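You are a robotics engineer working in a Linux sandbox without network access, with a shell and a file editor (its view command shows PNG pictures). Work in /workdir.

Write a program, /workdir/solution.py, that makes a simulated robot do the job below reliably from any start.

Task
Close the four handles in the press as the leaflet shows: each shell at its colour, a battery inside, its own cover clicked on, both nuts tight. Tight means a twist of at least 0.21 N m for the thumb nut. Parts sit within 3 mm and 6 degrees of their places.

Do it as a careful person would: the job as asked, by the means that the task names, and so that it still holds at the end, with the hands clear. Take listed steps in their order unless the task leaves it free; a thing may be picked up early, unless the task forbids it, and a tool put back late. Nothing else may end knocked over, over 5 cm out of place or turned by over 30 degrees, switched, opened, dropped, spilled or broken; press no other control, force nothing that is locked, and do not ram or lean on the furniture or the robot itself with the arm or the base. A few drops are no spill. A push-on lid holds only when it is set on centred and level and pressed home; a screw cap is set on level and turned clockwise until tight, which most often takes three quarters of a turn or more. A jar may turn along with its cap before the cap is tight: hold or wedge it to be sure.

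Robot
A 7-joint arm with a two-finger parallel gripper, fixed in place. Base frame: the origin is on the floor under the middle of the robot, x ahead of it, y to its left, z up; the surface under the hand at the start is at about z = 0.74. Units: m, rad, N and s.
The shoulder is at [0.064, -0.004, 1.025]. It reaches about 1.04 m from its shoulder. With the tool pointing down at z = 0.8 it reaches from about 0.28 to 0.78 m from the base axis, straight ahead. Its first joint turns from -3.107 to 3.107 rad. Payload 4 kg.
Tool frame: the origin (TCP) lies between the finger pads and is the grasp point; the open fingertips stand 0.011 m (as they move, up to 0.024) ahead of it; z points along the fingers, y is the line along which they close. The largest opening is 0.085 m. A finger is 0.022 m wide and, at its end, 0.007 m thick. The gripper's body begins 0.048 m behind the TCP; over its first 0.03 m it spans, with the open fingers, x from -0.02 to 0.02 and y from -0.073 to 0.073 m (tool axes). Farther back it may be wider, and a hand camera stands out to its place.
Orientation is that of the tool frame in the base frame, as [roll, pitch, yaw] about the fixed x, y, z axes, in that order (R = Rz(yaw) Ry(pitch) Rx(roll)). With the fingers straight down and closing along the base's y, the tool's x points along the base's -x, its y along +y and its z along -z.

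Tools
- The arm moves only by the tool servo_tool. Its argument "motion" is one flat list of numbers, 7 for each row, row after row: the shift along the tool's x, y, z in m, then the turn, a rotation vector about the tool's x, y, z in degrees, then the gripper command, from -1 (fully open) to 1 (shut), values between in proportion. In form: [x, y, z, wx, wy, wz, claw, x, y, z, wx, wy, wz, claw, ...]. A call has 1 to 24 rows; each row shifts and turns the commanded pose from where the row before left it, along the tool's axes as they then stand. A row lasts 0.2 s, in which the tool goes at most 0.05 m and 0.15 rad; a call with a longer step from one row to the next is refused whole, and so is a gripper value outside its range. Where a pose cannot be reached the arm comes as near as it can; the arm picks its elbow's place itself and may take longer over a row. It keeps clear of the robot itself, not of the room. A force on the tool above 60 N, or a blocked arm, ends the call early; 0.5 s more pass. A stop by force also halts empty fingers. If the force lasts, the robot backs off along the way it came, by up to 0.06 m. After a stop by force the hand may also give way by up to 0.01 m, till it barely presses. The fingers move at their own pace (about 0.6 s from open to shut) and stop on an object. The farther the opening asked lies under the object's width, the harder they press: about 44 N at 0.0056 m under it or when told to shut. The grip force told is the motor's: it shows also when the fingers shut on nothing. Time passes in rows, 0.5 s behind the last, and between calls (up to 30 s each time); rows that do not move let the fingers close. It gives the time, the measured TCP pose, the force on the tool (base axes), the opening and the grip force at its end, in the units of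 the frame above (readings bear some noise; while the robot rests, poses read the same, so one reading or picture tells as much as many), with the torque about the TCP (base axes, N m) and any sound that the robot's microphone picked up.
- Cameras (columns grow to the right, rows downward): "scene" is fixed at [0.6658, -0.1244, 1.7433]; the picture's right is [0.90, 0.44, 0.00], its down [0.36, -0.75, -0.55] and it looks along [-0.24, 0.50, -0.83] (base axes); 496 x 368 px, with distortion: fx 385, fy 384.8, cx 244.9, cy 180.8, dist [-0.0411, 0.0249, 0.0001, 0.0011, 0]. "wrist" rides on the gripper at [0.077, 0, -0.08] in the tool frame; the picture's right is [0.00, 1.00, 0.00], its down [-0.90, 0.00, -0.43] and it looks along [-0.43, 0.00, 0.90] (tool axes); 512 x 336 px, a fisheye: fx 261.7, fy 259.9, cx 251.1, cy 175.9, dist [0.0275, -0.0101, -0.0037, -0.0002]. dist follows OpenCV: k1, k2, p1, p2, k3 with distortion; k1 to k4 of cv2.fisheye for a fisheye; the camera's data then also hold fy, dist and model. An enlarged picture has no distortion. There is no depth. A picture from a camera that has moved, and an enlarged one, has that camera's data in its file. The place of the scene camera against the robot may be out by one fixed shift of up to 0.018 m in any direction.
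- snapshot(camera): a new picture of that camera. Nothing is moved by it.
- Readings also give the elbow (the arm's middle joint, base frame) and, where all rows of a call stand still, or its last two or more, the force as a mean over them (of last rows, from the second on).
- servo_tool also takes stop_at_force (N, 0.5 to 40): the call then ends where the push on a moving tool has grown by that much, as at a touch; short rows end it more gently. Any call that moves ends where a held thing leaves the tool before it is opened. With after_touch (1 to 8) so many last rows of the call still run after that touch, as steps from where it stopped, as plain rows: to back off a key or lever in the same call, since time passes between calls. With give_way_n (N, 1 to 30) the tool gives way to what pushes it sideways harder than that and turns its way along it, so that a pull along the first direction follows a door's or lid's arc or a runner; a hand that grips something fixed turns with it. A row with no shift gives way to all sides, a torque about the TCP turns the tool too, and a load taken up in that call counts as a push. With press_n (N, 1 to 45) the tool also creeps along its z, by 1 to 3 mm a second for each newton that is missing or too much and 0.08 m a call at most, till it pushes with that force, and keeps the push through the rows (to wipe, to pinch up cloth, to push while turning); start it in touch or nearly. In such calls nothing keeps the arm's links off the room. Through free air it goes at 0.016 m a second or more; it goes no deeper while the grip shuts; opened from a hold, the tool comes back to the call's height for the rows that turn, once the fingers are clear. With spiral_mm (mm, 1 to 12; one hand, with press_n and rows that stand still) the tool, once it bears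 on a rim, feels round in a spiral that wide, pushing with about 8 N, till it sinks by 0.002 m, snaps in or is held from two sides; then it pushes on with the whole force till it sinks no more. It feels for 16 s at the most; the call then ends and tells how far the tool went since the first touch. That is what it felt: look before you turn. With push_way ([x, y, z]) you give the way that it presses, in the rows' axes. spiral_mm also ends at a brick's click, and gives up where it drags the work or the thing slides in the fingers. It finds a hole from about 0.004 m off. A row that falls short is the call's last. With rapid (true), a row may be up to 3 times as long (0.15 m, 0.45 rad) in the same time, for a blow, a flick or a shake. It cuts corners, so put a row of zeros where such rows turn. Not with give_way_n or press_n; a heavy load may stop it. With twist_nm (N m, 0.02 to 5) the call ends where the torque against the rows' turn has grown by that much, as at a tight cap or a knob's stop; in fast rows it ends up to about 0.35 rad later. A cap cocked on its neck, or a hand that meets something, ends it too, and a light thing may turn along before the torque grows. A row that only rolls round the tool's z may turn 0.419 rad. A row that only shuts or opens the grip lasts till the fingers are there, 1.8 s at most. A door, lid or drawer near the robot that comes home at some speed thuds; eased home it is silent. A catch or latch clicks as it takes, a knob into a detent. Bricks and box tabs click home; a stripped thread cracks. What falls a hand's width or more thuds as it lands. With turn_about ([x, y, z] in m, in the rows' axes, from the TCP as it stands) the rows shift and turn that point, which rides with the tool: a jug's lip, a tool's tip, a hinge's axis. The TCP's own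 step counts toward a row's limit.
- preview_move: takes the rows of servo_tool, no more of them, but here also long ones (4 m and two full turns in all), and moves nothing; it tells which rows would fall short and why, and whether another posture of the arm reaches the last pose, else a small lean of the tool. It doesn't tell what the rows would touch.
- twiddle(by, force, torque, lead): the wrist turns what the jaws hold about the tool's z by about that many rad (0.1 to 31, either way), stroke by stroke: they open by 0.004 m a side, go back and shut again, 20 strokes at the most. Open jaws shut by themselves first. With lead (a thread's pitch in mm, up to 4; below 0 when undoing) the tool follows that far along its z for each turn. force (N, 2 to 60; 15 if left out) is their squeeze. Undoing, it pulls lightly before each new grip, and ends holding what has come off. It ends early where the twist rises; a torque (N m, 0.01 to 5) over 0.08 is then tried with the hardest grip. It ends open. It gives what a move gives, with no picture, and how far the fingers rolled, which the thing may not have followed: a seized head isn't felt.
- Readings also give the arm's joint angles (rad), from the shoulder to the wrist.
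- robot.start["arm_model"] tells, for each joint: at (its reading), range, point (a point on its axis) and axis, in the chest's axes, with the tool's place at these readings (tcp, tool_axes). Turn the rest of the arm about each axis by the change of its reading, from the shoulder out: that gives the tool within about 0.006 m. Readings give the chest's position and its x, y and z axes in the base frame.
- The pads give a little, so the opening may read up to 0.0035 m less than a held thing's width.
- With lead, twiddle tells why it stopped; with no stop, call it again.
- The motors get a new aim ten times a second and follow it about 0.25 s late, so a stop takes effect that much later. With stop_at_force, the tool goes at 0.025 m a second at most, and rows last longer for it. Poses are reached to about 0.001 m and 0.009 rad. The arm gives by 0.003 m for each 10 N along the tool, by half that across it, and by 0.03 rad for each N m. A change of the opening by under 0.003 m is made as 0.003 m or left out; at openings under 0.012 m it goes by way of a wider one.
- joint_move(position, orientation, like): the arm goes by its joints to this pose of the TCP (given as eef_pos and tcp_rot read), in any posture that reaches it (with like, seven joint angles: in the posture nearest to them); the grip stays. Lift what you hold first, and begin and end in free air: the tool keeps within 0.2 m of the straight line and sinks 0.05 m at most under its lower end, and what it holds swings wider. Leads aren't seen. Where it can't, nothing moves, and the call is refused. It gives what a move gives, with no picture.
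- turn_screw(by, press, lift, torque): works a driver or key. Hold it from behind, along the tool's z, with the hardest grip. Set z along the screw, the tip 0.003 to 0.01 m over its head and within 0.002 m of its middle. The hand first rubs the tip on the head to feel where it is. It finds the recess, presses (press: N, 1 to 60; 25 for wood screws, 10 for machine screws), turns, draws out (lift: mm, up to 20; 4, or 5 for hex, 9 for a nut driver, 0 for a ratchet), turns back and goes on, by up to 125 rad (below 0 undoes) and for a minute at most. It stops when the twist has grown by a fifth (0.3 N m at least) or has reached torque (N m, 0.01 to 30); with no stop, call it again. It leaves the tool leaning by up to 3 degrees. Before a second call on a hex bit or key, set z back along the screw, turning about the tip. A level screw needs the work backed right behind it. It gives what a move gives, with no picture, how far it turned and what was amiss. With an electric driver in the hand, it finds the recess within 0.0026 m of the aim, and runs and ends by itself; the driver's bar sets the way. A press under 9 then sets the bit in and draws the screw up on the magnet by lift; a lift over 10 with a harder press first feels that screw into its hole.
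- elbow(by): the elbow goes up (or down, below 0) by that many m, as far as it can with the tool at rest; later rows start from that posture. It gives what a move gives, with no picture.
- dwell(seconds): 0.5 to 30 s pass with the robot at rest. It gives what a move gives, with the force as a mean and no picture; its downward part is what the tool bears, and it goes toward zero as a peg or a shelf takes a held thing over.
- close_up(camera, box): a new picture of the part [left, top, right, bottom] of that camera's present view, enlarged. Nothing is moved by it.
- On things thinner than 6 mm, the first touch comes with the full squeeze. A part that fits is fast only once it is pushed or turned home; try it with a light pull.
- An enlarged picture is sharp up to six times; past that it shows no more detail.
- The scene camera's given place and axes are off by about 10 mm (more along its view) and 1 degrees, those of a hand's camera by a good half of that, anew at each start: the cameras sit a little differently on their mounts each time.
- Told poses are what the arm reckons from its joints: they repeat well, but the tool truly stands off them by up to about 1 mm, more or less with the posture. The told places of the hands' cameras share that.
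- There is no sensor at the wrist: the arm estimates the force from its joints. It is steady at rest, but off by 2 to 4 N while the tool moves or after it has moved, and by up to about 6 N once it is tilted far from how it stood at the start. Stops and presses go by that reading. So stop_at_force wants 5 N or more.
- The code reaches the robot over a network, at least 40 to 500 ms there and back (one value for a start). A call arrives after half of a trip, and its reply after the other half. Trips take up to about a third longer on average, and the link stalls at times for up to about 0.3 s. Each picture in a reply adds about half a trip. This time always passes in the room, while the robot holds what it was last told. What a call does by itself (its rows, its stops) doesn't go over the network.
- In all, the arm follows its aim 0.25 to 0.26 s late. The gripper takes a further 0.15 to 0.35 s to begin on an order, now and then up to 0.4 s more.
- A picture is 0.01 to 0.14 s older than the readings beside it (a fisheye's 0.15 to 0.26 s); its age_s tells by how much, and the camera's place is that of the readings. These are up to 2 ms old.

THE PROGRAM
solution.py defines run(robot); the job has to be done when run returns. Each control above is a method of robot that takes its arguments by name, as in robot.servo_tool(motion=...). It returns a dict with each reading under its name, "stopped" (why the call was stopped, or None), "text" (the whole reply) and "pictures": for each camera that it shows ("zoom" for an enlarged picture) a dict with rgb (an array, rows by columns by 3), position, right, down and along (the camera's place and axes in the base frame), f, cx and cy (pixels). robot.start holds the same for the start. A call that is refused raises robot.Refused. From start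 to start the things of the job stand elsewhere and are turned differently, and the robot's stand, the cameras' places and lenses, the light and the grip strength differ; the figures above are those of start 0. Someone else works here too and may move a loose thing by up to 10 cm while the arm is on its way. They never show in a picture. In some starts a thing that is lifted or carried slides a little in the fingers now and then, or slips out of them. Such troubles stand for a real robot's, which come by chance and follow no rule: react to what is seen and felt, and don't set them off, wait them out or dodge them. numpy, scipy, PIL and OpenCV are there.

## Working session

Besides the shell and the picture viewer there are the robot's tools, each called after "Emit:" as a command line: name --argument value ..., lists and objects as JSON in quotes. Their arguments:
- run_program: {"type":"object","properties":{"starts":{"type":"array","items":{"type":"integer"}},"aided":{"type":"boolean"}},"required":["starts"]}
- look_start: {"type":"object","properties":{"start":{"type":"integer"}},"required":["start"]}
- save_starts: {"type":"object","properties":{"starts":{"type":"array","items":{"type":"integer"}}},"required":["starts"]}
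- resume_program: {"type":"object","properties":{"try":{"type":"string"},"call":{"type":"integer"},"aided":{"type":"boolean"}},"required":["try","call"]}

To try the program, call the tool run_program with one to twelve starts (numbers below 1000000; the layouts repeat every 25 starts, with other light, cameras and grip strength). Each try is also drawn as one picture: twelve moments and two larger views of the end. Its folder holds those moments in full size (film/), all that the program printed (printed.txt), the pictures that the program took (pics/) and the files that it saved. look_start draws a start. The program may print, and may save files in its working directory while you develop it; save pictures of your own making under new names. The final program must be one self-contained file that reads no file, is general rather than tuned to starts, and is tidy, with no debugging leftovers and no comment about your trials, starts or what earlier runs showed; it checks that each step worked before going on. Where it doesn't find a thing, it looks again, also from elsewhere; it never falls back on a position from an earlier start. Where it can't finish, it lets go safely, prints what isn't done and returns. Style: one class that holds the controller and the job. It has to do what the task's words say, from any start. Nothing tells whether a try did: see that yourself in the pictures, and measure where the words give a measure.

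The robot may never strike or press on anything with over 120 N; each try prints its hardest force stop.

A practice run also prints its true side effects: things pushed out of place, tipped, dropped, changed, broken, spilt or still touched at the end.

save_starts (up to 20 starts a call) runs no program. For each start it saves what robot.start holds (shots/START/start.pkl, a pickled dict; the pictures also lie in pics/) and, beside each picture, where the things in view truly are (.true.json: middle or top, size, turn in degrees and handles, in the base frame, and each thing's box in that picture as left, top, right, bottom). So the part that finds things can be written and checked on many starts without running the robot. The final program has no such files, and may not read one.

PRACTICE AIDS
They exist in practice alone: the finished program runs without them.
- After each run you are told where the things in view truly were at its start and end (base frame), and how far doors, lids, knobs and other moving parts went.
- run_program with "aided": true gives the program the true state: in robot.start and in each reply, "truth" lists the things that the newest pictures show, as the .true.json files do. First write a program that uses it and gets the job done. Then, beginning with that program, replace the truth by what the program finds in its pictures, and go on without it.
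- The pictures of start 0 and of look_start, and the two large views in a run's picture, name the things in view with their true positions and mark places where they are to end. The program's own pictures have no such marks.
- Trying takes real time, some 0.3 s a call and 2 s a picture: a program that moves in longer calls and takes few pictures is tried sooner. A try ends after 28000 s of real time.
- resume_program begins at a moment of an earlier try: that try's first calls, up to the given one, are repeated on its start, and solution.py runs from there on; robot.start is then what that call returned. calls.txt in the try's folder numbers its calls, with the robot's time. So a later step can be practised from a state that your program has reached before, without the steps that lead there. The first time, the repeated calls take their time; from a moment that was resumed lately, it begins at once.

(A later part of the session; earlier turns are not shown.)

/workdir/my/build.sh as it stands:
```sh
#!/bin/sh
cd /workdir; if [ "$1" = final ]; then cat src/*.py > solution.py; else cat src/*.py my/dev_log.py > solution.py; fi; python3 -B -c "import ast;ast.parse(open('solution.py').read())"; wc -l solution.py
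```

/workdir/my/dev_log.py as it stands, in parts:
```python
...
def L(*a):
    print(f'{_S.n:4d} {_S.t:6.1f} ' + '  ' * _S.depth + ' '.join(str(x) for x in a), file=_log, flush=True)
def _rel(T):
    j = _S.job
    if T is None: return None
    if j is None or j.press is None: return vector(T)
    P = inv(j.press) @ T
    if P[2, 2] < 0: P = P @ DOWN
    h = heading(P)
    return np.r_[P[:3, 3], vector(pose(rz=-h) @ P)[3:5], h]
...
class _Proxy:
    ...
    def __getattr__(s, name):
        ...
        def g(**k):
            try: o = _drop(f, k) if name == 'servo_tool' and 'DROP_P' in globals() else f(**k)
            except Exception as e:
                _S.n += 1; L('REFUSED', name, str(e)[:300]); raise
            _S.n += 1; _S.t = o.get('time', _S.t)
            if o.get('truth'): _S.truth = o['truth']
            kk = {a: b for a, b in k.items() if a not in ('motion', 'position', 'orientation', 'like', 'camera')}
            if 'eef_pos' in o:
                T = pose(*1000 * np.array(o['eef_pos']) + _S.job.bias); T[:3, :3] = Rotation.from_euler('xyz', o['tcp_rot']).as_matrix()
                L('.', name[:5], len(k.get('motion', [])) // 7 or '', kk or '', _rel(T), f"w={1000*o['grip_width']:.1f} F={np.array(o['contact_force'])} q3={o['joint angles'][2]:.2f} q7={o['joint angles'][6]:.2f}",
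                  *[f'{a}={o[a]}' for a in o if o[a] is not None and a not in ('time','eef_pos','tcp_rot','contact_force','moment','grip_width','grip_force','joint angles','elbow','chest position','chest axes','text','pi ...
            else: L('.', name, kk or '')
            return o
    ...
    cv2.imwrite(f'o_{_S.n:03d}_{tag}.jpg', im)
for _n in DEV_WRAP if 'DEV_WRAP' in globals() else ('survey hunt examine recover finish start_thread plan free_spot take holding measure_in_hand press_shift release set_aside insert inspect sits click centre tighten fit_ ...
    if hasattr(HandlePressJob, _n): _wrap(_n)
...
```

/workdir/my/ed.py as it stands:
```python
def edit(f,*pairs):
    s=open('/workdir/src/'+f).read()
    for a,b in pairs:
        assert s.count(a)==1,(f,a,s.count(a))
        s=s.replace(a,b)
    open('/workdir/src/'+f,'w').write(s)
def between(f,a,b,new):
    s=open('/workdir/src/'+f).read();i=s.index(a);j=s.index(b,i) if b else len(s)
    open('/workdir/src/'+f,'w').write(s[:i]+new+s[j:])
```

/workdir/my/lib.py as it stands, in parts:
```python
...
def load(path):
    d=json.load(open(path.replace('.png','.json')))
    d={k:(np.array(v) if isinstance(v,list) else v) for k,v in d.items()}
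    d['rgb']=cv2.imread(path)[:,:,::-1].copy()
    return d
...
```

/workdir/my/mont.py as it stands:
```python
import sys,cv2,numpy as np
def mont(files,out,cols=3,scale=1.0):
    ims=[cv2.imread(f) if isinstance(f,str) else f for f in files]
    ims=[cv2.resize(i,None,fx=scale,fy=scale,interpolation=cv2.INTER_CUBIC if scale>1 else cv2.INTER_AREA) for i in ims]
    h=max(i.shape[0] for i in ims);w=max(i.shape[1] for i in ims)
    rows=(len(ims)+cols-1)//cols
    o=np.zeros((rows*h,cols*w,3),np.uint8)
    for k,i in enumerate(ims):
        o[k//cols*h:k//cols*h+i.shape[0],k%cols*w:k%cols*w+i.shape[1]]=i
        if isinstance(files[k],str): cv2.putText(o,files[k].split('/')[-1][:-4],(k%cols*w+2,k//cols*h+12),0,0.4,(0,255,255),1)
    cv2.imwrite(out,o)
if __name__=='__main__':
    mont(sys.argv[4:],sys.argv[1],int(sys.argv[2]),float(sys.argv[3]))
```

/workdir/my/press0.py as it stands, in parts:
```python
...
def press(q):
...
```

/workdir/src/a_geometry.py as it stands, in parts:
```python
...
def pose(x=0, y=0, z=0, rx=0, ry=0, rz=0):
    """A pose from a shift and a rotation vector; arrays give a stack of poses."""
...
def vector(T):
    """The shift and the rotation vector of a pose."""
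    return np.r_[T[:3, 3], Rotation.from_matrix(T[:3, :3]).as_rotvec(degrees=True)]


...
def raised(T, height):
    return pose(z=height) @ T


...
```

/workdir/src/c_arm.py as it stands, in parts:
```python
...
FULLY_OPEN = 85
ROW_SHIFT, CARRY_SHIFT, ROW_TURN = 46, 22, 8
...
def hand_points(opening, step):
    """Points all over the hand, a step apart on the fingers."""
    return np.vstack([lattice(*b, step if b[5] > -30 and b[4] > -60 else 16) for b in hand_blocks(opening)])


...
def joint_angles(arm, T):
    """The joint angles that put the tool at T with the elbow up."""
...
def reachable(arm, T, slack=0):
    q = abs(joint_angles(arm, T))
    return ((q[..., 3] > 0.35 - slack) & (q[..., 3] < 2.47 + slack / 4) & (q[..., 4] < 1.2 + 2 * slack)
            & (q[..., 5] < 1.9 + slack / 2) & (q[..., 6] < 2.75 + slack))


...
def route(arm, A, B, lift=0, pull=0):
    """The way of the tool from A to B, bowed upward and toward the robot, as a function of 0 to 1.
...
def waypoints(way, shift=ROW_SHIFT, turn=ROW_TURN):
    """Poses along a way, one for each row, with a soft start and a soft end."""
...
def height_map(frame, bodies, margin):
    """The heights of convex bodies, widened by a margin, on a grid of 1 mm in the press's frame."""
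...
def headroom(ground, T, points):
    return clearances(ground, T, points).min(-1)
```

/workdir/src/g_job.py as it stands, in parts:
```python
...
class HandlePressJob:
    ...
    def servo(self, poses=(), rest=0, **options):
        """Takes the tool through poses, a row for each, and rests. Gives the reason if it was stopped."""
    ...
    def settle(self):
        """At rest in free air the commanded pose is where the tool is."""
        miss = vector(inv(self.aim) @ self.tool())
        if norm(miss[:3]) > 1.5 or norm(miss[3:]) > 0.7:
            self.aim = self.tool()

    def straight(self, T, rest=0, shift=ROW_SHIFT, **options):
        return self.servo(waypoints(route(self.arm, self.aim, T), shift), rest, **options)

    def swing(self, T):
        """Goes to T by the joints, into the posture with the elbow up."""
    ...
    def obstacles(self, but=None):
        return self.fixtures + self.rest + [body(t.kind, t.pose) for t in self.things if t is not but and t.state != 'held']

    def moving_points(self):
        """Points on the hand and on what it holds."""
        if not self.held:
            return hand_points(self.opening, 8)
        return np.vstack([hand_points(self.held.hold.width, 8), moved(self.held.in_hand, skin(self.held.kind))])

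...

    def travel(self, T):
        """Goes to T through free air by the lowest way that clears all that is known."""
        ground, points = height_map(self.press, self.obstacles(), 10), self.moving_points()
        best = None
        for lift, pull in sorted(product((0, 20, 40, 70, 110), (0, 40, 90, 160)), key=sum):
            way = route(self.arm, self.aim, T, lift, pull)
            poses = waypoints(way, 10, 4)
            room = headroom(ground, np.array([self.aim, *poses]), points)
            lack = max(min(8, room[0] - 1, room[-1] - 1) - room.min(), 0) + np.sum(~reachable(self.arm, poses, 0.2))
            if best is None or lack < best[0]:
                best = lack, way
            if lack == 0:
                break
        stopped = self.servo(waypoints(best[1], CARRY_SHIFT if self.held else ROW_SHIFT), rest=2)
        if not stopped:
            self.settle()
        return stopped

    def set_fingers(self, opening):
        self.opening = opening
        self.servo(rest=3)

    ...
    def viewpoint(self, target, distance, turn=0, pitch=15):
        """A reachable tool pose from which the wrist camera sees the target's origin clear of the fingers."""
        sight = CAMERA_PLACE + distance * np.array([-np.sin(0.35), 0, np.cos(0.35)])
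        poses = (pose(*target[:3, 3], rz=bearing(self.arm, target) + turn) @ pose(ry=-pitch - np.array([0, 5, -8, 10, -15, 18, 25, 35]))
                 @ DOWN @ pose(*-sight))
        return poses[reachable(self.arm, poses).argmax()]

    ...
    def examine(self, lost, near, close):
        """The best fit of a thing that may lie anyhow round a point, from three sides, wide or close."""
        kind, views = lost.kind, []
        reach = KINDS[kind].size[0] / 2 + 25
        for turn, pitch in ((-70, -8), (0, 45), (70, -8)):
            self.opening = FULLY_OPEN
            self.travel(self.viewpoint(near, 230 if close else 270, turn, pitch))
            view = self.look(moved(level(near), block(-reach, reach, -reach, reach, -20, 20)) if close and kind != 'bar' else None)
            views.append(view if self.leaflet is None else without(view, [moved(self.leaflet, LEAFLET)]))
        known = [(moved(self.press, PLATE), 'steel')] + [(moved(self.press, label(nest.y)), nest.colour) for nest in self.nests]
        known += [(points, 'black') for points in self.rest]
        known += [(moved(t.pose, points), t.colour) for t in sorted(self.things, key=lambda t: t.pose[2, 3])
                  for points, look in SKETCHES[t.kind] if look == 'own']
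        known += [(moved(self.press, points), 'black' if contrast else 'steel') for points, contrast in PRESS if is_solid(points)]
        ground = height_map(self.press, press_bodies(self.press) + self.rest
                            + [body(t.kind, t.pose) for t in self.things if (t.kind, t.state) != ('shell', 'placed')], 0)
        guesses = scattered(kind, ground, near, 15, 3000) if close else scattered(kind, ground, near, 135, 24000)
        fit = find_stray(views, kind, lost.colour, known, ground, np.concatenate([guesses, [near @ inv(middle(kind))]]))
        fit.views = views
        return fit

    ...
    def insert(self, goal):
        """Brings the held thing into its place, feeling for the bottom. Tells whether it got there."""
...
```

```bash
cd /workdir && python3 - <<'E'
import pickle, numpy as np, glob
f=glob.glob('shots/*/start.pkl')[0]
s=pickle.load(open(f,'rb'))
m=s['arm_model']
for k,v in m.items(): print(k, v)
print(s.keys())
E
sed -n 133,141p runs/018_start79/calls.txt | cut -c1-400
```

```text
at [0.15551, 0.20979, 0.40771, 1.44286, -0.08325, 1.50639, -2.89131]
range [[-3.05433, 3.05433], [-2.19911, 2.19911], [-3.05433, 3.05433], [0.03491, 2.53073], [-3.05433, 3.05433], [-2.04204, 2.04204], [-3.05433, 3.05433]]
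point [[0.06, 0.0, -0.1284], [0.0608, -0.0053, 0.0], [0.1051, -0.0048, 0.2058], [0.1499, 0.0081, 0.411], [0.353, -0.0371, 0.397], [0.4555, -0.063, 0.3901], [0.4555, -0.0628, 0.2226]]
axis [[0.0, 0.0, 1.0], [-0.1548, 0.9879, 0.0], [-0.2058, -0.0323, -0.9781], [0.241, 0.967, -0.0826], [-0.967, 0.2466, 0.0649], [0.2471, 0.969, 0.0003], [0.0005, -0.0005, 1.0]]
slides [False, False, False, False, False, False, False]
tcp [0.4554, -0.0627, 0.0806]
tool_axes [[-1.0, -0.0005, 0.0005], [-0.0005, 1.0, 0.0005], [-0.0005, 0.0005, -1.0]]
dict_keys(['stopped', 'text', 'time', 'eef_pos', 'tcp_rot', 'contact_force', 'moment', 'grip_width', 'grip_force', 'joint angles', 'elbow', 'chest position', 'chest axes', 'pictures', 'arm_model'])
133 420.8 s snapshot
134 430.2 s servo_tool
135 430.6 s close_up
136 432.6 s servo_tool
137 433.0 s close_up
138 436.8 s servo_tool
139 437.1 s close_up
140 454.1 s servo_tool
141 457.8 s elbow
```

```bash
cd /workdir && cat my/rs.py; ls runs/018_start79/*.pkl | tr '\n' ' ' | sed 's#runs/018_start79/##g'; cat my/dev.py | head -80; cat my/ed.py
```

```text
# rs.py RUN N [test.py] : build a solution that goes on from call N of RUN (state s_N.pkl, else the end state)
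import sys,os,pickle,zlib,base64,glob,json,cv2,numpy as np
run,n=sys.argv[1],int(sys.argv[2]);d=f'/workdir/runs/{run}'
f=f'{d}/s_{n:03d}.pkl';end=not os.path.exists(f)
st=pickle.load(open(f'{d}/job.pkl' if end else f,'rb'))
if '_lens' not in st:
    r=d
    p=sorted(glob.glob(f'{d}/pics/*wrist.json'))[0];lens=json.load(open(p));lens['rgb']=np.zeros_like(cv2.imread(p[:-5]+'.png'));st['_lens']=lens
os.system('/workdir/my/build.sh')
with open('/workdir/solution.py','a') as o:
    o.write(f'\nRESUME={base64.b64encode(zlib.compress(pickle.dumps(st)))!r}\nRESUME_N={n}\nRESUME_END={end}\n')
    if len(sys.argv)>3: o.write(open(sys.argv[3]).read())
print('end state' if end else 'saved state')
job.pkl s_021.pkl s_034.pkl s_047.pkl s_059.pkl s_071.pkl s_081.pkl s_093.pkl s_101.pkl s_113.pkl s_125.pkl s_137.pkl s_149.pkl s_161.pkl s_174.pkl s_184.pkl s_196.pkl s_205.pkl s_217.pkl s_226.pkl s_238.pkl s_247.pkl s_259.pkl s_268.pkl s_280.pkl s_289.pkl s_301.pkl s_310.pkl s_322.pkl s_331.pkl s_343.pkl s_352.pkl s_364.pkl s_373.pkl s_385.pkl s_394.pkl s_406.pkl s_415.pkl s_427.pkl x_065.pkl x_071.pkl x_087.pkl x_093.pkl x_107.pkl x_113.pkl x_131.pkl x_137.pkl x_155.pkl x_161.pkl x_190.pkl x_196.pkl x_211.pkl x_217.pkl x_232.pkl x_238.pkl x_253.pkl x_259.pkl x_274.pkl x_280.pkl x_295.pkl x_301.pkl x_316.pkl x_322.pkl x_337.pkl x_343.pkl x_358.pkl x_364.pkl x_379.pkl x_385.pkl x_400.pkl x_406.pkl x_421.pkl x_427.pkl import sys,time,pickle,json,glob,re
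sys.dont_write_bytecode=True
for f in sorted(glob.glob('/workdir/src/*.py')): exec(compile(open(f).read(),f,'exec'))
np.set_printoptions(precision=2,suppress=True,linewidth=190)
def truth(s):
    th={}
    for c in('scene','wrist'):
        for t in json.load(open(f'/workdir/shots/{s%25}/pics/000_{c}.true.json'))['things']: th[(t['name'],tuple(t['centre']))]=t
    o=[]
    for t in th.values():
        k=[k for k in KINDS if k in t['name'].replace('cover rest','')]
        if k: o.append(Item(kind=k[0],name=t['name'],pose=pose(*np.array(t['centre'][:2])*1e3,t['foot_top_z'][0]*1e3,rz=t['yaw'])))
    return o
def fingers(v,tool,w):
    grow=np.array([-1,1,0,0,0,1]);return without(v,[moved(tool,block(*b+grow)) for b in finger_blocks(w)])
def draw(v,items,scale=2):
    im=cv2.resize(np.ascontiguousarray(v.lens['rgb'][:,:,::-1]),None,fx=scale,fy=scale,interpolation=cv2.INTER_CUBIC)
    h=cv2.resize(v.hidden,None,fx=scale,fy=scale,interpolation=cv2.INTER_NEAREST);im[h>0]=im[h>0]*0.7+np.array([60,0,0])
    for shape,T in items:
        for P,c in shape:
            uv=(project(v,moved(T,outline(v,P,T,3)))+0.5)*scale-0.5
            cv2.polylines(im,[np.int32(uv*16)],True,(0,0,255),1,cv2.LINE_AA,4)
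    return im
from mont import mont
import os
def load_pic(f):
    p=json.load(open(f[:-4]+'.json')); p['rgb']=cv2.imread(f)[:,:,::-1].copy(); return p
def looks(run):
    """call number in log.txt -> picture file"""
    ns=[int(l.split()[0]) for l in open(f'/workdir/runs/{run}/log.txt') if ' . snapshot' in l or ' . close_up' in l]
    fs=sorted((f for f in glob.glob(f'/workdir/runs/{run}/pics/*.png') if not os.path.basename(f).startswith('000')),key=lambda f:int(os.path.basename(f).split('_')[0]))
    assert len(ns)==len(fs),(len(ns),len(fs))
    return dict(zip(ns,fs))
def job(run): return Item(**pickle.load(open(f'/workdir/runs/{run}/job.pkl','rb')))
def view_at(run,n): return make_view(load_pic(looks(run)[n]),job(run).mount)
def edit(f,*pairs):
    s=open('/workdir/src/'+f).read()
    for a,b in pairs:
        assert s.count(a)==1,(f,a,s.count(a))
        s=s.replace(a,b)
    open('/workdir/src/'+f,'w').write(s)
def between(f,a,b,new):
    s=open('/workdir/src/'+f).read();i=s.index(a);j=s.index(b,i) if b else len(s)
    open('/workdir/src/'+f,'w').write(s[:i]+new+s[j:])
```

```bash
cd /workdir && sed -i "s/q3={o\['joint angles'\]\[2\]:.2f} q7={o\['joint angles'\]\[6\]:.2f}/q3={o['joint angles'][2]:.2f} q56={o['joint angles'][4]:.1f},{o['joint angles'][5]:.1f} q7={o['joint angles'][6]:.2f}/" my/dev_log.py && cat > my/t_flip.py <<'E'
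def TEST(j):
    L('now', np.array(j.state['joint angles']), 'nominal', joint_angles(j.arm, j.aim))
    j.straight(raised(j.aim, 120), rest=1)
    T = j.viewpoint(j.press @ pose(-120), 300)
    L('home', _rel(T), joint_angles(j.arm, T))
    j.swing(T)
    L('now', np.array(j.state['joint angles']), j.state['text'][:300])
    near = j.press @ pose(87, 274, 0)
    for turn, pitch in ((-70, -8), (0, 45), (70, -8), (-70, -8), (0, 45), (70, -8)):
        T = j.viewpoint(near, 230, turn, pitch); j.travel(T)
        L('now', np.array(j.state['joint angles']), 'nominal', joint_angles(j.arm, T))
    j.straight(raised(j.aim, 60), rest=1)
    j.swing(j.viewpoint(j.press @ pose(-120), 300))
    for turn, pitch in ((-115, -8), (0, -8), (115, -8), (115, -8), (0, -8), (-115, -8)):
        T = j.viewpoint(near, 230, turn, pitch); j.travel(T)
        L('now', np.array(j.state['joint angles']), 'nominal', joint_angles(j.arm, T))
E
python3 my/rs.py 018_start79 184 my/t_flip.py; sed -n 180,190p runs/018_start79/calls.txt
```

```text
1859 solution.py
saved state
180 555.7 s elbow
181 556.9 s servo_tool
182 557.2 s snapshot
183 566.7 s servo_tool
184 567.9 s servo_tool
185 569.5 s servo_tool
186 570.8 s servo_tool
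187 572.1 s servo_tool
188 573.7 s servo_tool
189 574.2 s snapshot
190 576.4 s servo_tool
```

Emit:
resume_program --try "018_start79" --call 187

```text
start 79: the program ran to its end; ended at 633 s after 18 calls; force stops 0; side effects: none; picture: runs/019_start79/film.png
truly, at the start (base frame, m): pink handle shell middle [0.321, 0.664, 0.754], turned 29.0 degrees; battery pack middle [0.071, 0.457, 0.752], turned -75.0 degrees; green handle shell middle [0.159, 0.564, 0.754], turned 45.0 degrees; battery pack middle [0.5, 0.521, 0.752], turned -89.0 degrees; yellow handle shell middle [0.198, 0.725, 0.754], turned -91.0 degrees; battery pack middle [0.443, 0.156, 0.752], turned 69.0 degrees; blue handle shell middle [0.031, 0.686, 0.754], turned -146.0 degrees; battery pack middle [0.562, 0.014, 0.752], turned 136.0 degrees; clamp bar middle [0.277, 0.327, 0.748], turned -36.0 degrees; pink handle cover middle [0.587, 0.177, 0.756], turned 46.0 degrees; green handle cover middle [0.687, 0.281, 0.756], turned 46.0 degrees; yellow handle cover middle [0.533, 0.23, 0.756], turned 46.0 degrees; blue handle cover middle [0.633, 0.333, 0.756], turned 46.0 degrees; thumb nut middle [0.091, 0.758, 0.748], turned -131.0 degrees; thumb nut middle [0.68, 0.037, 0.748], turned 44.0 degrees; cover rest middle [0.611, 0.256, 0.746], turned -44.0 degrees
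truly, at the end (base frame, m): pink handle shell middle [0.345, 0.521, 0.768], turned 45.0 degrees; battery pack middle [0.071, 0.457, 0.752], turned -75.0 degrees; green handle shell middle [0.395, 0.472, 0.768], turned 45.0 degrees; battery pack middle [0.5, 0.521, 0.752], turned -89.0 degrees; yellow handle shell middle [0.203, 0.738, 0.754], turned -92.0 degrees; battery pack middle [0.443, 0.156, 0.752], turned 69.0 degrees; blue handle shell middle [0.3, 0.669, 0.754], turned -15.0 degrees; battery pack middle [0.562, 0.014, 0.752], turned 136.0 degrees; clamp bar middle [0.277, 0.327, 0.748], turned -36.0 degrees; pink handle cover middle [0.587, 0.177, 0.756], turned 46.0 degrees; green handle cover middle [0.687, 0.281, 0.756], turned 46.0 degrees; yellow handle cover middle [0.533, 0.23, 0.756], turned 46.0 degrees; blue handle cover middle [0.633, 0.333, 0.756], turned 46.0 degrees; thumb nut middle [0.091, 0.758, 0.748], turned -131.0 degrees; thumb nut middle [0.68, 0.037, 0.748], turned 44.0 degrees; leaflet middle [0.615, 0.632, 0.873], turned -45.0 degrees
```

```bash
cd /workdir && W=250 my/lg 019_start79 0 999 | sed 's/F=\[[^]]*\]//; s/out of reach, approached as far as the arm can//' | head -48
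```

```text
 184 0.0 now [ 1.5 1.4 1.6 0.6 1.6 -1.8 -3.1] nominal [ 1.2 1.2 0. 0.5 -0. 1.4 -0.2]
 185 573.4 . servo 6 [ 67.3 248.2 106.5 3. -0.5 12.6] w=64.3  q3=1.50 q56=1.7,-1.7 q7=-3.06 =row 2 (row 2: joint 7 at its end (1 is at the shoulder); short by 0.028 m and 0.017 rad)
 185 573.4 home [-147. -3.7 201.6 -0. -15. 7.8] [ 0.9 0.2 0. 2. 0. 0.7 -0. ]
 185 573.4 > swing [-147. -3.7 201.6 -0. -15. 7.8]
 186 583.5 . joint [-146.6 -4.3 201.7 0.2 -15.1 7.9] w=64.3  q3=-0.07 q56=0.0,0.7 q7=-0.01
 187 584.6 . servo 1 [-146.7 -4.2 201.5 0.2 -15. 7.9] w=64.3  q3=-0.07 q56=0.0,0.7 q7=-0.01
 187 584.6 < swing True (0.0s)
 187 584.6 now [ 0.9 0.2 -0.1 2. 0. 0.7 -0. ] time: 584.6
 188 588.2 . servo 12 [ 59.1 299.1 130.4 0. -17. -42.8] w=64.3  q3=0.34 q56=-0.0,1.5 q7=-1.33
 188 588.2 now [ 1.5 1.1 0.3 0.5 -0. 1.5 -1.3] nominal [ 1.4 1.1 0. 0.5 0.3 1.5 -1.4]
 189 592.0 . servo 14 [ 2.9 230.6 97.8 0. -44.8 27.3] w=64.3  q3=0.21 q56=0.4,-0.3 q7=-0.43
 189 592.0 now [ 1.4 0.7 0.2 2. 0.4 -0.3 -0.4] nominal [ 1.3 0.7 0. 2. -0. -0.3 0. ]
 190 595.8 . servo 14 [ 92.4 236.7 130.5 -0. -17. 97.5] w=64.3  q3=-0.92 q56=0.6,1.5 q7=1.20
 190 595.8 now [ 0.9 1.2 -0.9 0.4 0.6 1.5 1.2] nominal [ 1.1 1.1 0. 0.5 -0.3 1.5 1.4]
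 191 601.1 . servo 22 [ 59.5 299.2 130.7 0. -17.3 -42.7] w=64.3  q3=-0.32 q56=0.6,1.5 q7=-1.49
 191 601.1 now [ 1.4 1.2 -0.3 0.5 0.6 1.5 -1.5] nominal [ 1.4 1.1 0. 0.5 0.3 1.5 -1.4]
 192 605.7 . servo 14 [ 3.7 229.7 97.3 -0.2 -44.9 27.7] w=64.3  q3=0.78 q56=0.9,-0.6 q7=-1.17
 192 605.7 now [ 1.8 0.8 0.8 2. 0.9 -0.6 -1.2] nominal [ 1.3 0.7 0. 2. -0. -0.3 0. ]
 193 609.6 . servo 14 [ 92.3 236.2 130.2 -0.1 -17. 97.5] w=64.3  q3=0.70 q56=2.2,-1.6 q7=-1.57
 193 609.6 now [ 1.2 1.2 0.7 0.5 2.2 -1.6 -1.6] nominal [ 1.1 1.1 0. 0.5 -0.3 1.5 1.4]
 194 611.4 . servo 4 [ 92.5 235.3 191.4 -0.2 -17. 97.5] w=64.3  q3=0.70 q56=2.2,-1.7 q7=-1.70
 194 611.4 > swing [-147. -3.7 201.6 -0. -15. 7.8]
 195 611.4 REFUSED joint_move it found no way there; nothing moved
 195 611.4 < swing False (0.0s)
 196 615.5 . servo 24 [ 90.9 235.5 162.2 16.3 -1.7 11.5] w=64.3  q3=1.10 q56=1.9,-1.7 q7=-3.07 =row 12 (row 12: joint 7 at its end (1 is at the shoulder); short by 0.001 m and 0.052 rad)
 197 617.1 . servo 3 [ 90.5 235.5 161.3 16.3 -1.7 10.5] w=64.3  q3=1.36 q56=1.6,-1.8 q7=-3.06
 197 617.1 now [ 1.3 1.2 1.4 0.5 1.6 -1.8 -3.1] nominal [ 1.1 1.1 0. 0.6 -0.3 1.4 -1.8]
 198 619.5 . servo 7 [ 67.4 264.5 135.2 0.1 -10. 27.2] w=64.3  q3=1.51 q56=1.8,-1.6 q7=-2.68
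 198 619.5 now [ 1.6 1.3 1.5 0.8 1.8 -1.6 -2.7] nominal [ 1.3 1. 0. 0.8 0. 1.2 -0. ]
 199 624.3 . servo 19 [ 56. 298. 130.5 -0.1 15.9 142.2] w=64.3  q3=1.51 q56=2.0,-1.6 q7=-0.94
 199 624.3 now [ 1.7 1.3 1.5 0.6 2. -1.6 -0.9] nominal [1.4 1.1 0. 0.6 0.3 1.4 1.8]
 200 626.0 . servo 4 [ 56. 298. 130.6 -0.1 15.9 142.2] w=64.3  q3=1.51 q56=2.0,-1.6 q7=-0.94
 200 626.0 now [ 1.7 1.3 1.5 0.6 2. -1.6 -0.9] nominal [1.4 1.1 0. 0.6 0.3 1.4 1.8]
 201 630.8 . servo 19 [ 67.1 264.1 134.3 0.2 -10. 27.3] w=64.3  q3=1.50 q56=1.8,-1.6 q7=-2.68
 201 630.8 now [ 1.6 1.3 1.5 0.8 1.8 -1.6 -2.7] nominal [ 1.3 1. 0. 0.8 0. 1.2 -0. ]
 202 632.8 . servo 19 [ 71.2 258.1 133.2 6.5 -7.4 3.9] w=64.3  q3=1.63 q56=1.6,-1.7 q7=-3.06 =row 5 (row 5: joint 7 at its end (1 is at the shoulder); short by 0.002 m and 0.14 rad)
 202 632.8 now [ 1.6 1.3 1.6 0.8 1.6 -1.7 -3.1] nominal [ 1.1 1.1 0. 0.6 -0.3 1.4 -1.8]
 202 632.8 press [412.9 440.9 753.1 0. 0. 45.1] mount [ 3.9 6.1 -7.6 0.2 0.1 0.8] bias [ 0.2 -1.2 -0.1]
 202 632.8 <green shell placed [ 8.5 34.4 0.5 -0.1 0.2 0. ]>
 202 632.8 <pink shell placed [ 8.3 104.3 1.2 -0.2 0.2 -0. ]>
 202 632.8 <black battery loose [117.1 -5. -13.6 0. 0. 46.3]>
 202 632.8 <black battery loose [-231.7 252.6 -13.6 0. 0. 60.2]>
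 202 632.8 <black nut loose [ -5.1 451.5 -13.5 0. 0. -45.1]>
 202 632.8 <black battery loose [-182.3 -222.8 -13.6 0. 0. 24.6]>
 202 632.8 <pink cover loose [ -64.1 -310.2 -0.7 0. 0. 0.6]>
 202 632.8 <green cover loose [ 79.5 -307.6 -0.7 0. 0. 1.2]>
 202 632.8 <yellow cover loose [ -65.9 -234.8 -0.8 0. 0. 1. ]>
 202 632.8 <blue cover loose [ 78.1 -231.4 -0.7 0. 0. 1.6]>
```

```bash
cd /workdir/my && python3 - <<'E'
from ed import *
between('g_job.py','    def travel(self, T):','    def set_fingers(', '''    def twisted(self):
        """Whether the wrist has turned over or the elbow has swung aside."""
        return abs(self.state['joint angles'][4]) > 1.5 or abs(self.state['joint angles'][2]) > 1.25

    def untwist(self):
        """Brings the arm back into its usual posture, high up in front of the press."""
        homes = [self.viewpoint(self.press @ pose(-120), 320, turn, pitch) for pitch, turn in product((15, 40), (0, -60, 60))]
        self.straight(raised(self.aim, 40))
        self.straight(pose(*homes[0][:3, 3] - self.aim[:3, 3]) @ self.aim, rest=1)
        self.settle()
        return any(map(self.swing, homes))

    def clear_way(self, T):
        """The lowest way to T that clears all that is known."""
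        ground, points = height_map(self.press, self.obstacles(), 10), self.moving_points()
        best = None
        for lift, pull in sorted(product((0, 20, 40, 70, 110), (0, 40, 90, 160)), key=sum):
            way = route(self.arm, self.aim, T, lift, pull)
            poses = waypoints(way, 10, 4)
            room = headroom(ground, np.array([self.aim, *poses]), points)
            lack = max(min(8, room[0] - 1, room[-1] - 1) - room.min(), 0) + np.sum(~reachable(self.arm, poses, 0.2))
            if best is None or lack < best[0]:
                best = lack, way
            if lack == 0:
                break
        return best[1]

    def travel(self, T):
        """Goes to T through free air. Gives the reason if it was stopped."""
        for _ in range(2):
            if self.twisted():
                self.untwist()
            stopped = self.servo(waypoints(self.clear_way(T), CARRY_SHIFT if self.held else ROW_SHIFT), rest=2)
            if stopped:
                return stopped
            self.settle()
            if self.aim is T or not self.twisted() or norm(vector(inv(T) @ self.aim)) < 3:
                break
        return None

''')
edit('g_job.py',
("if self.aim is T or not self.twisted() or norm","if not self.twisted() or norm"),
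("        return poses[reachable(self.arm, poses).argmax()]",
"        clear = headroom(height_map(pose(*target[:3, 3]), self.fixtures, 10), poses, hand_points(FULLY_OPEN, 8)) > 10\n        return poses[np.argmax(2 * clear + reachable(self.arm, poses))]"),
("for turn, pitch in ((-70, -8), (0, 45), (70, -8)):","for turn in (-110, 0, 110) if self.state['joint angles'][6] < 0 else (110, 0, -110):"),
("self.travel(self.viewpoint(near, 230 if close else 270, turn, pitch))","self.travel(self.viewpoint(near, 230 if close else 270, turn, -8))"),
)
E
sed -i 's/observe take_note forget swing/observe take_note forget swing untwist/' dev_log.py; cd ..; my/ev 018_start75 | head -60
```

```text
19 <green shell [-50.7 279.3 -13.2 0. 0. -10.6]> hold=[-10. 0. 30.7 -0. 0. 0. ] 9 w=44 open=64 goal=True cost=0.1)
32 <blue shell [-175.8 279.7 -13.6 0. 0. -133.3]> hold=[-10. -0. 30.7 -0. -0. 180. ] 9 w=44 open=64 goal=False cost=8.0)
37 free_spot (array([-154. , 231.5, 18.1, -0.1, -0.7, -59.9]), 'lying', array([-160. , 240. , -13.6, -0. , -0. , 120. ]), 'up', np.float64(1.0), 'drop', 0, np.True_) (0.6
39 FORCED DROP: it left the tool
54 EXAMINE close blue shell score=1.56 [-160.9 226.9 0.4] tilt=2 TRUE err [-0.5 0.7 0.3] tilt 0
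56 <blue shell [-160.7 227.8 -13.3 0. 0. 105.6]> hold=[-10. 0. 40.7 -0. 0. 0. ] 19 w=44 open=64 goal=True cost=4.4)
69 <pink shell [149.8 261.6 -13.6 0. 0. 59. ]> hold=[-28.1 0. 33.2 -0. -22. -0. ] 9 w=44 open=64 goal=False cost=9.6)
74 free_spot (array([-8.7, 252.8, 19.8, -0.2, -23.1, 14.8]), 'lying', array([20. , 260. , -13.6, 0. , -0. , 15. ]), 'up', np.float64(1.0), 'drop', 0, np.True_) (0.6s)
81 <pink shell [21. 260.7 -13.4 0. -0. 15.2]> hold=[-23. 0. 39.5 -0. -8. -0. ] 16.5 w=44 open=64 goal=True cost=3.9)
94 <yellow shell [94.5 409. -13.4 0. 0. 59.9]> hold=[-20.8 0. 33.3 -0. -30. -0. ] 9 w=44 open=64 goal=False cost=9.9)
99 free_spot (array([1.7, 270.3, 20.3, 0.2, -30.2, 30. ]), 'lying', array([20. , 280. , -13.6, -0. , -0. , 30. ]), 'up', np.float64(1.0), 'drop', 0, np.True_) (0.3s)
106 <yellow shell [21.4 281.1 -13.4 -0. -0. 30. ]> hold=[-10. 0. 30.7 -0. 0. 0. ] 9 w=44 open=64 goal=True cost=0.0)
119 <black battery [-111. -44.1 -13.6 0. 0. 1.9]> hold=[0. 0. 37.5 -0. 0. 0. ] 15 w=38 open=58 goal=True cost=0.0)
140 <black battery [-127.8 -150.7 -13.6 0. 0. 15.8]> hold=[0. 0. 37.5 -0. 0. 0. ] 15 w=38 open=58 goal=True cost=0.1)
153 <black battery [-136.2 104.8 -13.6 0. 0. -26.9]> hold=[0. 0. 37.5 -0. 0. 0. ] 15 w=38 open=58 goal=True cost=0.2)
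166 <black battery [-130.9 34.6 -13.6 0. 0. 8.1]> hold=[0. 0. 37.5 -0. 0. 0. ] 15 w=38 open=58 goal=True cost=0.0)
171 FORCED DROP: it left the tool
173 < insert False (0.1s)
185 EXAMINE close black battery score=1.62 [-118.4 39.2 -2.3] tilt=4 TRUE err [-0.8 1. -0.4] tilt 0
189 <black battery [-118.2 37.7 -13.6 0. 0. 9.5]> hold=[0. 0. 37.5 -0. 0. 0. ] 15 w=38 open=58 goal=True cost=0.0)
202 <blue cover [11.2 -243.2 -1.8 0. 0. -0.4]> hold=[-5. 0. 19.7 -0. 0. 0. ] -2 w=44 open=62 goal=True cost=0.3)
220 <yellow cover [-132.6 -242.5 -1.8 0. 0. -0.4]> hold=[-5. 0. 19.7 -0. 0. 0. ] -2 w=44 open=62 goal=True cost=0.3)
238 <green cover [10.7 -319.4 -1.6 0. 0. -0.4]> hold=[-5. 0. 19.7 -0. 0. 0. ] -2 w=44 open=62 goal=True cost=0.3)
243 FORCED DROP: it left the tool
245 < insert False (0.2s)
257 EXAMINE close green cover score=1.30 [-18.4 -214.3 5.1] tilt=0 TRUE err [-0.9 0.4 3. ] tilt 180
257 <green cover tumbled [-18.4 -214.3 2.1 -0.4 -0.1 12.6]> hold=[-5. 0. 19.7 -0. 0. 0. ] -2 w=44 open=62 goal=True cost=1.0)
278 < click False (0.0s)
290 EXAMINE close green cover score=1.02 [6. 34.2 32.6] tilt=1 TRUE err [-0.3 0.4 3.6] tilt 179
290 <green cover tumbled [5.9 34.2 29.6 -0.2 0.8 0.1]> hold=[-5. 0. 22.3 -0. 0. 0. ] 0.6 w=44 open=62 goal=True cost=2.3)
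311 < click False (0.0s)
323 EXAMINE close green cover score=1.00 [7.2 34.5 32.9] tilt=1 TRUE err [0.4 0.4 3.8] tilt 179
323 <green cover tumbled [7.1 34.5 29.9 -0.1 1.1 0.2]> hold=[-15. 0. 21. -0. -8. -0.] -2 w=44 open=62 goal=True cost=2.0)
344 < click False (0.0s)
356 EXAMINE close green cover score=0.99 [7.4 35. 32.9] tilt=1 TRUE err [0.2 -0.1 3.8] tilt 179
356 <green cover tumbled [7.4 35. 29.9 0. 0.9 0.5]> hold=[-2. 0. 23.6 -0. 8. 0. ] 0.6 w=44 open=62 goal=True cost=3.3)
377 < click False (0.0s)
389 EXAMINE close green cover score=1.02 [6.4 34.3 32.9] tilt=1 TRUE err [-0.1 0.7 3.8] tilt 179
389 <green cover tumbled [6.3 34.3 29.9 0.2 1.2 0. ]> hold=[-20.1 0. 22.2 -0. -22. -0. ] -2 w=44 open=62 goal=True cost=3.7)
410 < click False (0.0s)
422 EXAMINE close green cover score=1.03 [7.1 34.6 33. ] tilt=1 TRUE err [0.3 0.4 3.9] tilt 179
422 <green cover tumbled [7.1 34.6 30. 0.2 1.1 0.2]> hold=[-15. 0. 21. -0. -8. -0.] -2 w=44 open=62 goal=True cost=5.0)
443 < click False (0.0s)
455 EXAMINE close green cover score=1.03 [5.9 34.5 32.7] tilt=1 TRUE err [0.5 0.6 3.6] tilt 179
455 <green cover tumbled [5.9 34.5 29.7 -0.1 0.8 0.1]> hold=[-5. 0. 22.3 -0. 0. 0. ] 0.6 w=44 open=62 goal=True cost=5.3)
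476 < click False (0.0s)
488 EXAMINE close green cover score=1.01 [5.9 34.5 33. ] tilt=1 TRUE err [0.5 0.5 4. ] tilt 179
488 <green cover tumbled [5.9 34.5 30. -0.3 1. 0.3]> hold=[-4.1 0. 24.8 -0. -22. -0. ] 0.6 w=44 open=62 goal=True cost=5.9)
495 FORCED DROP: it left the tool
497 < take False (0.2s)
509 EXAMINE close green cover score=1.00 [6.4 34.4 32.8] tilt=1 TRUE err [-0.1 -0.2 3.7] tilt 179
519 < click False (0.0s)
531 EXAMINE close green cover score=1.00 [6.8 34.5 33.4] tilt=1 TRUE err [0.1 0.1 4.3] tilt 179
531 <green cover tumbled [6.7 34.5 30.4 0.3 0.9 0.3]> hold=[-15.8 0. 22.3 -0. -30. -0. ] -2 w=44 open=62 goal=True cost=4.2)
552 < click False (0.0s)
564 EXAMINE close green cover score=1.00 [5.9 34.9 32.7] tilt=1 TRUE err [0.2 0.7 3.7] tilt 179
564 <green cover tumbled [5.8 34.9 29.7 0.3 1.2 -0. ]> hold=[4. 0. 22.3 -0. 0. 0. ] 0.6 w=44 open=62 goal=True cost=6.7)
585 < click False (0.0s)
597 EXAMINE close green cover score=0.99 [6.8 35.3 32.8] tilt=1 TRUE err [-0.4 -0.3 3.7] tilt 179
597 <green cover tumbled [6.8 35.3 29.8 0.2 0.8 -0.1]> hold=[-20. 0. 22.3 -0. 0. 0. ] 0.6 w=44 open=62 goal=True cost=7.3)
```

```bash
cd /workdir && cat my/cases.py my/h2.py; cat my/mont.py; python3 - <<'E'
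import sys; sys.path.insert(0,'my')
from dev import *
ims=[]
for n in (257,290):
    c=pickle.load(open(f'runs/018_start75/x_{n}.pkl','rb'))
    row=[]
    for v in c['views']:
        im=v.lens['rgb'][:,:,::-1]; print(im.shape)
        row.append(cv2.resize(im,(480,480),interpolation=cv2.INTER_AREA))
    ims.append(np.hstack(row))
cv2.imwrite('my/tmp.png',np.vstack(ims))
E
```

```text
from dev import *
def cases(kind=None):
    o=[]
    for f in sorted(glob.glob('/workdir/runs/*/case_*.pkl')):
        c=Item(**pickle.load(open(f,'rb')));c.name=f.split('/')[-2].split('start')[1]+'_'+f[-5]
        if kind and c.kind!=kind: continue
        c.job=Item(**c.job);c.views=[fingers(make_view(v.lens,c.job.mount),v.tool,85) for v in c.views];o.append(c)
    return o
def crop(v,P,size=200):
    uv=project(v,P);c=(uv.min(0)+uv.max(0))/2;h=np.ptp(uv,axis=0).max()/2
    M=np.array([[size/2/h,0,size/2-c[0]*size/2/h],[0,size/2/h,size/2-c[1]*size/2/h]])
    return cv2.warpAffine(np.ascontiguousarray(v.lens['rgb'][:,:,::-1]),M,(size,size),flags=cv2.INTER_CUBIC),M
def label_(im,s): cv2.putText(im,s,(2,12),0,0.42,(0,255,255),1);return im
if __name__=='__main__':
    ims=[]
    for c in cases():
        if c.kind not in sys.argv[1:]: continue
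        t=c.truth;r={'nut':35,'battery':45,'bar':120}.get(c.kind,65)
        at=pose(*np.array(t['centre'])*1e3) if t else c.at
        ims.append(label_(crop(c.views[2],moved(at,block(-r,r,-r,r,0,0))*1.0,200)[0],f"{c.name} {c.colour[:3]} {t and t['tilt']}"))
    mont(ims,'/tmp/m.png',7)
from cases import *
def known_of(j):
    rest=[b for b in j.fixtures if len(b)==4 and abs(norm(b[0]-b[1])-144)<1 and b[0,2]<750 and moved(inv(j.press),b[0])[0,1]<0]
    k=[(moved(j.press,label(n.y)),n.colour) for n in j.nests]+[(b,'black') for b in rest]
    k+=[(moved(t.pose,P),t.colour) for t in sorted(j.things,key=lambda t:t.pose[2,3]) for P,look in SKETCHES[t.kind] if look=='own']
    k+=[(moved(j.press,P),'black' if c==DARK else 'steel') for P,c in PRESS if is_solid(P)]
    g=height_map(j.press,press_bodies(j.press)+rest+[body(t.kind,t.pose) for t in j.things if t.kind!='shell' or t.state!='placed'],0)
    return k,g
def show(v,kind,T,size=200):
    r={'nut':35,'battery':45,'bar':170}.get(kind,65)
    im,M=crop(v,moved(pose(*T[:3,3]),block(-r,r,-r,r,0,0)),size)
    for P,look in SKETCHES[kind]:
        pc=creases(P,8);eye=(inv(T)@v.pose)[:3,3]
        l,r_=(pc[:,k]@eye>np.sum(pc[:,0]*pc[:,k],1)+1e-6 for k in(2,3))
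        for p in pc[l!=r_]:
            uv=project(v,moved(T,p[:2]))@M[:,:2].T+M[:,2]
            cv2.polylines(im,[np.int32(uv*16)],False,{'own':(0,0,255),'plain':(255,255,0)}.get(look,(255,0,255)),1,cv2.LINE_AA,4)
    return im
if __name__=='__main__':
  ims=[]
  for c in cases():
    if c.name not in sys.argv[1:]: continue
    views=[without(v,[moved(c.job.leaflet,LEAFLET)]) for v in c.views]
    k,g=known_of(c.job);t0=time.time()
    r=find_stray(views,c.kind,c.colour,k,g,c.at,100 if c.kind=='bar' else 30)
    T=r.pose;mid=(T@pose(z=KINDS[c.kind].size[2]/2))[:3,3]
    print(c.name,c.kind,'%.2f'%r.score,r.terms,'err',mid-np.array(c.truth['centre'])*1e3,'tilt %.0f'%np.degrees(np.arccos(T[2,2])),c.truth['tilt'],'yaw %.0f'%heading(T),c.truth['yaw'],'%.1fs'%(time.time()-t0))
    ims+=[label_(show(v,c.kind,T),c.name) for v in views[1:3]]
  mont(ims,'/tmp/m.png',8)
import sys,cv2,numpy as np
def mont(files,out,cols=3,scale=1.0):
    ims=[cv2.imread(f) if isinstance(f,str) else f for f in files]
    ims=[cv2.resize(i,None,fx=scale,fy=scale,interpolation=cv2.INTER_CUBIC if scale>1 else cv2.INTER_AREA) for i in ims]
    h=max(i.shape[0] for i in ims);w=max(i.shape[1] for i in ims)
    rows=(len(ims)+cols-1)//cols
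    o=np.zeros((rows*h,cols*w,3),np.uint8)
    for k,i in enumerate(ims):
        o[k//cols*h:k//cols*h+i.shape[0],k%cols*w:k%cols*w+i.shape[1]]=i
        if isinstance(files[k],str): cv2.putText(o,files[k].split('/')[-1][:-4],(k%cols*w+2,k//cols*h+12),0,0.4,(0,255,255),1)
    cv2.imwrite(out,o)
if __name__=='__main__':
    mont(sys.argv[4:],sys.argv[1],int(sys.argv[2]),float(sys.argv[3]))
(512, 512, 3)
(512, 512, 3)
(512, 512, 3)
(512, 512, 3)
(512, 512, 3)
(512, 512, 3)
```

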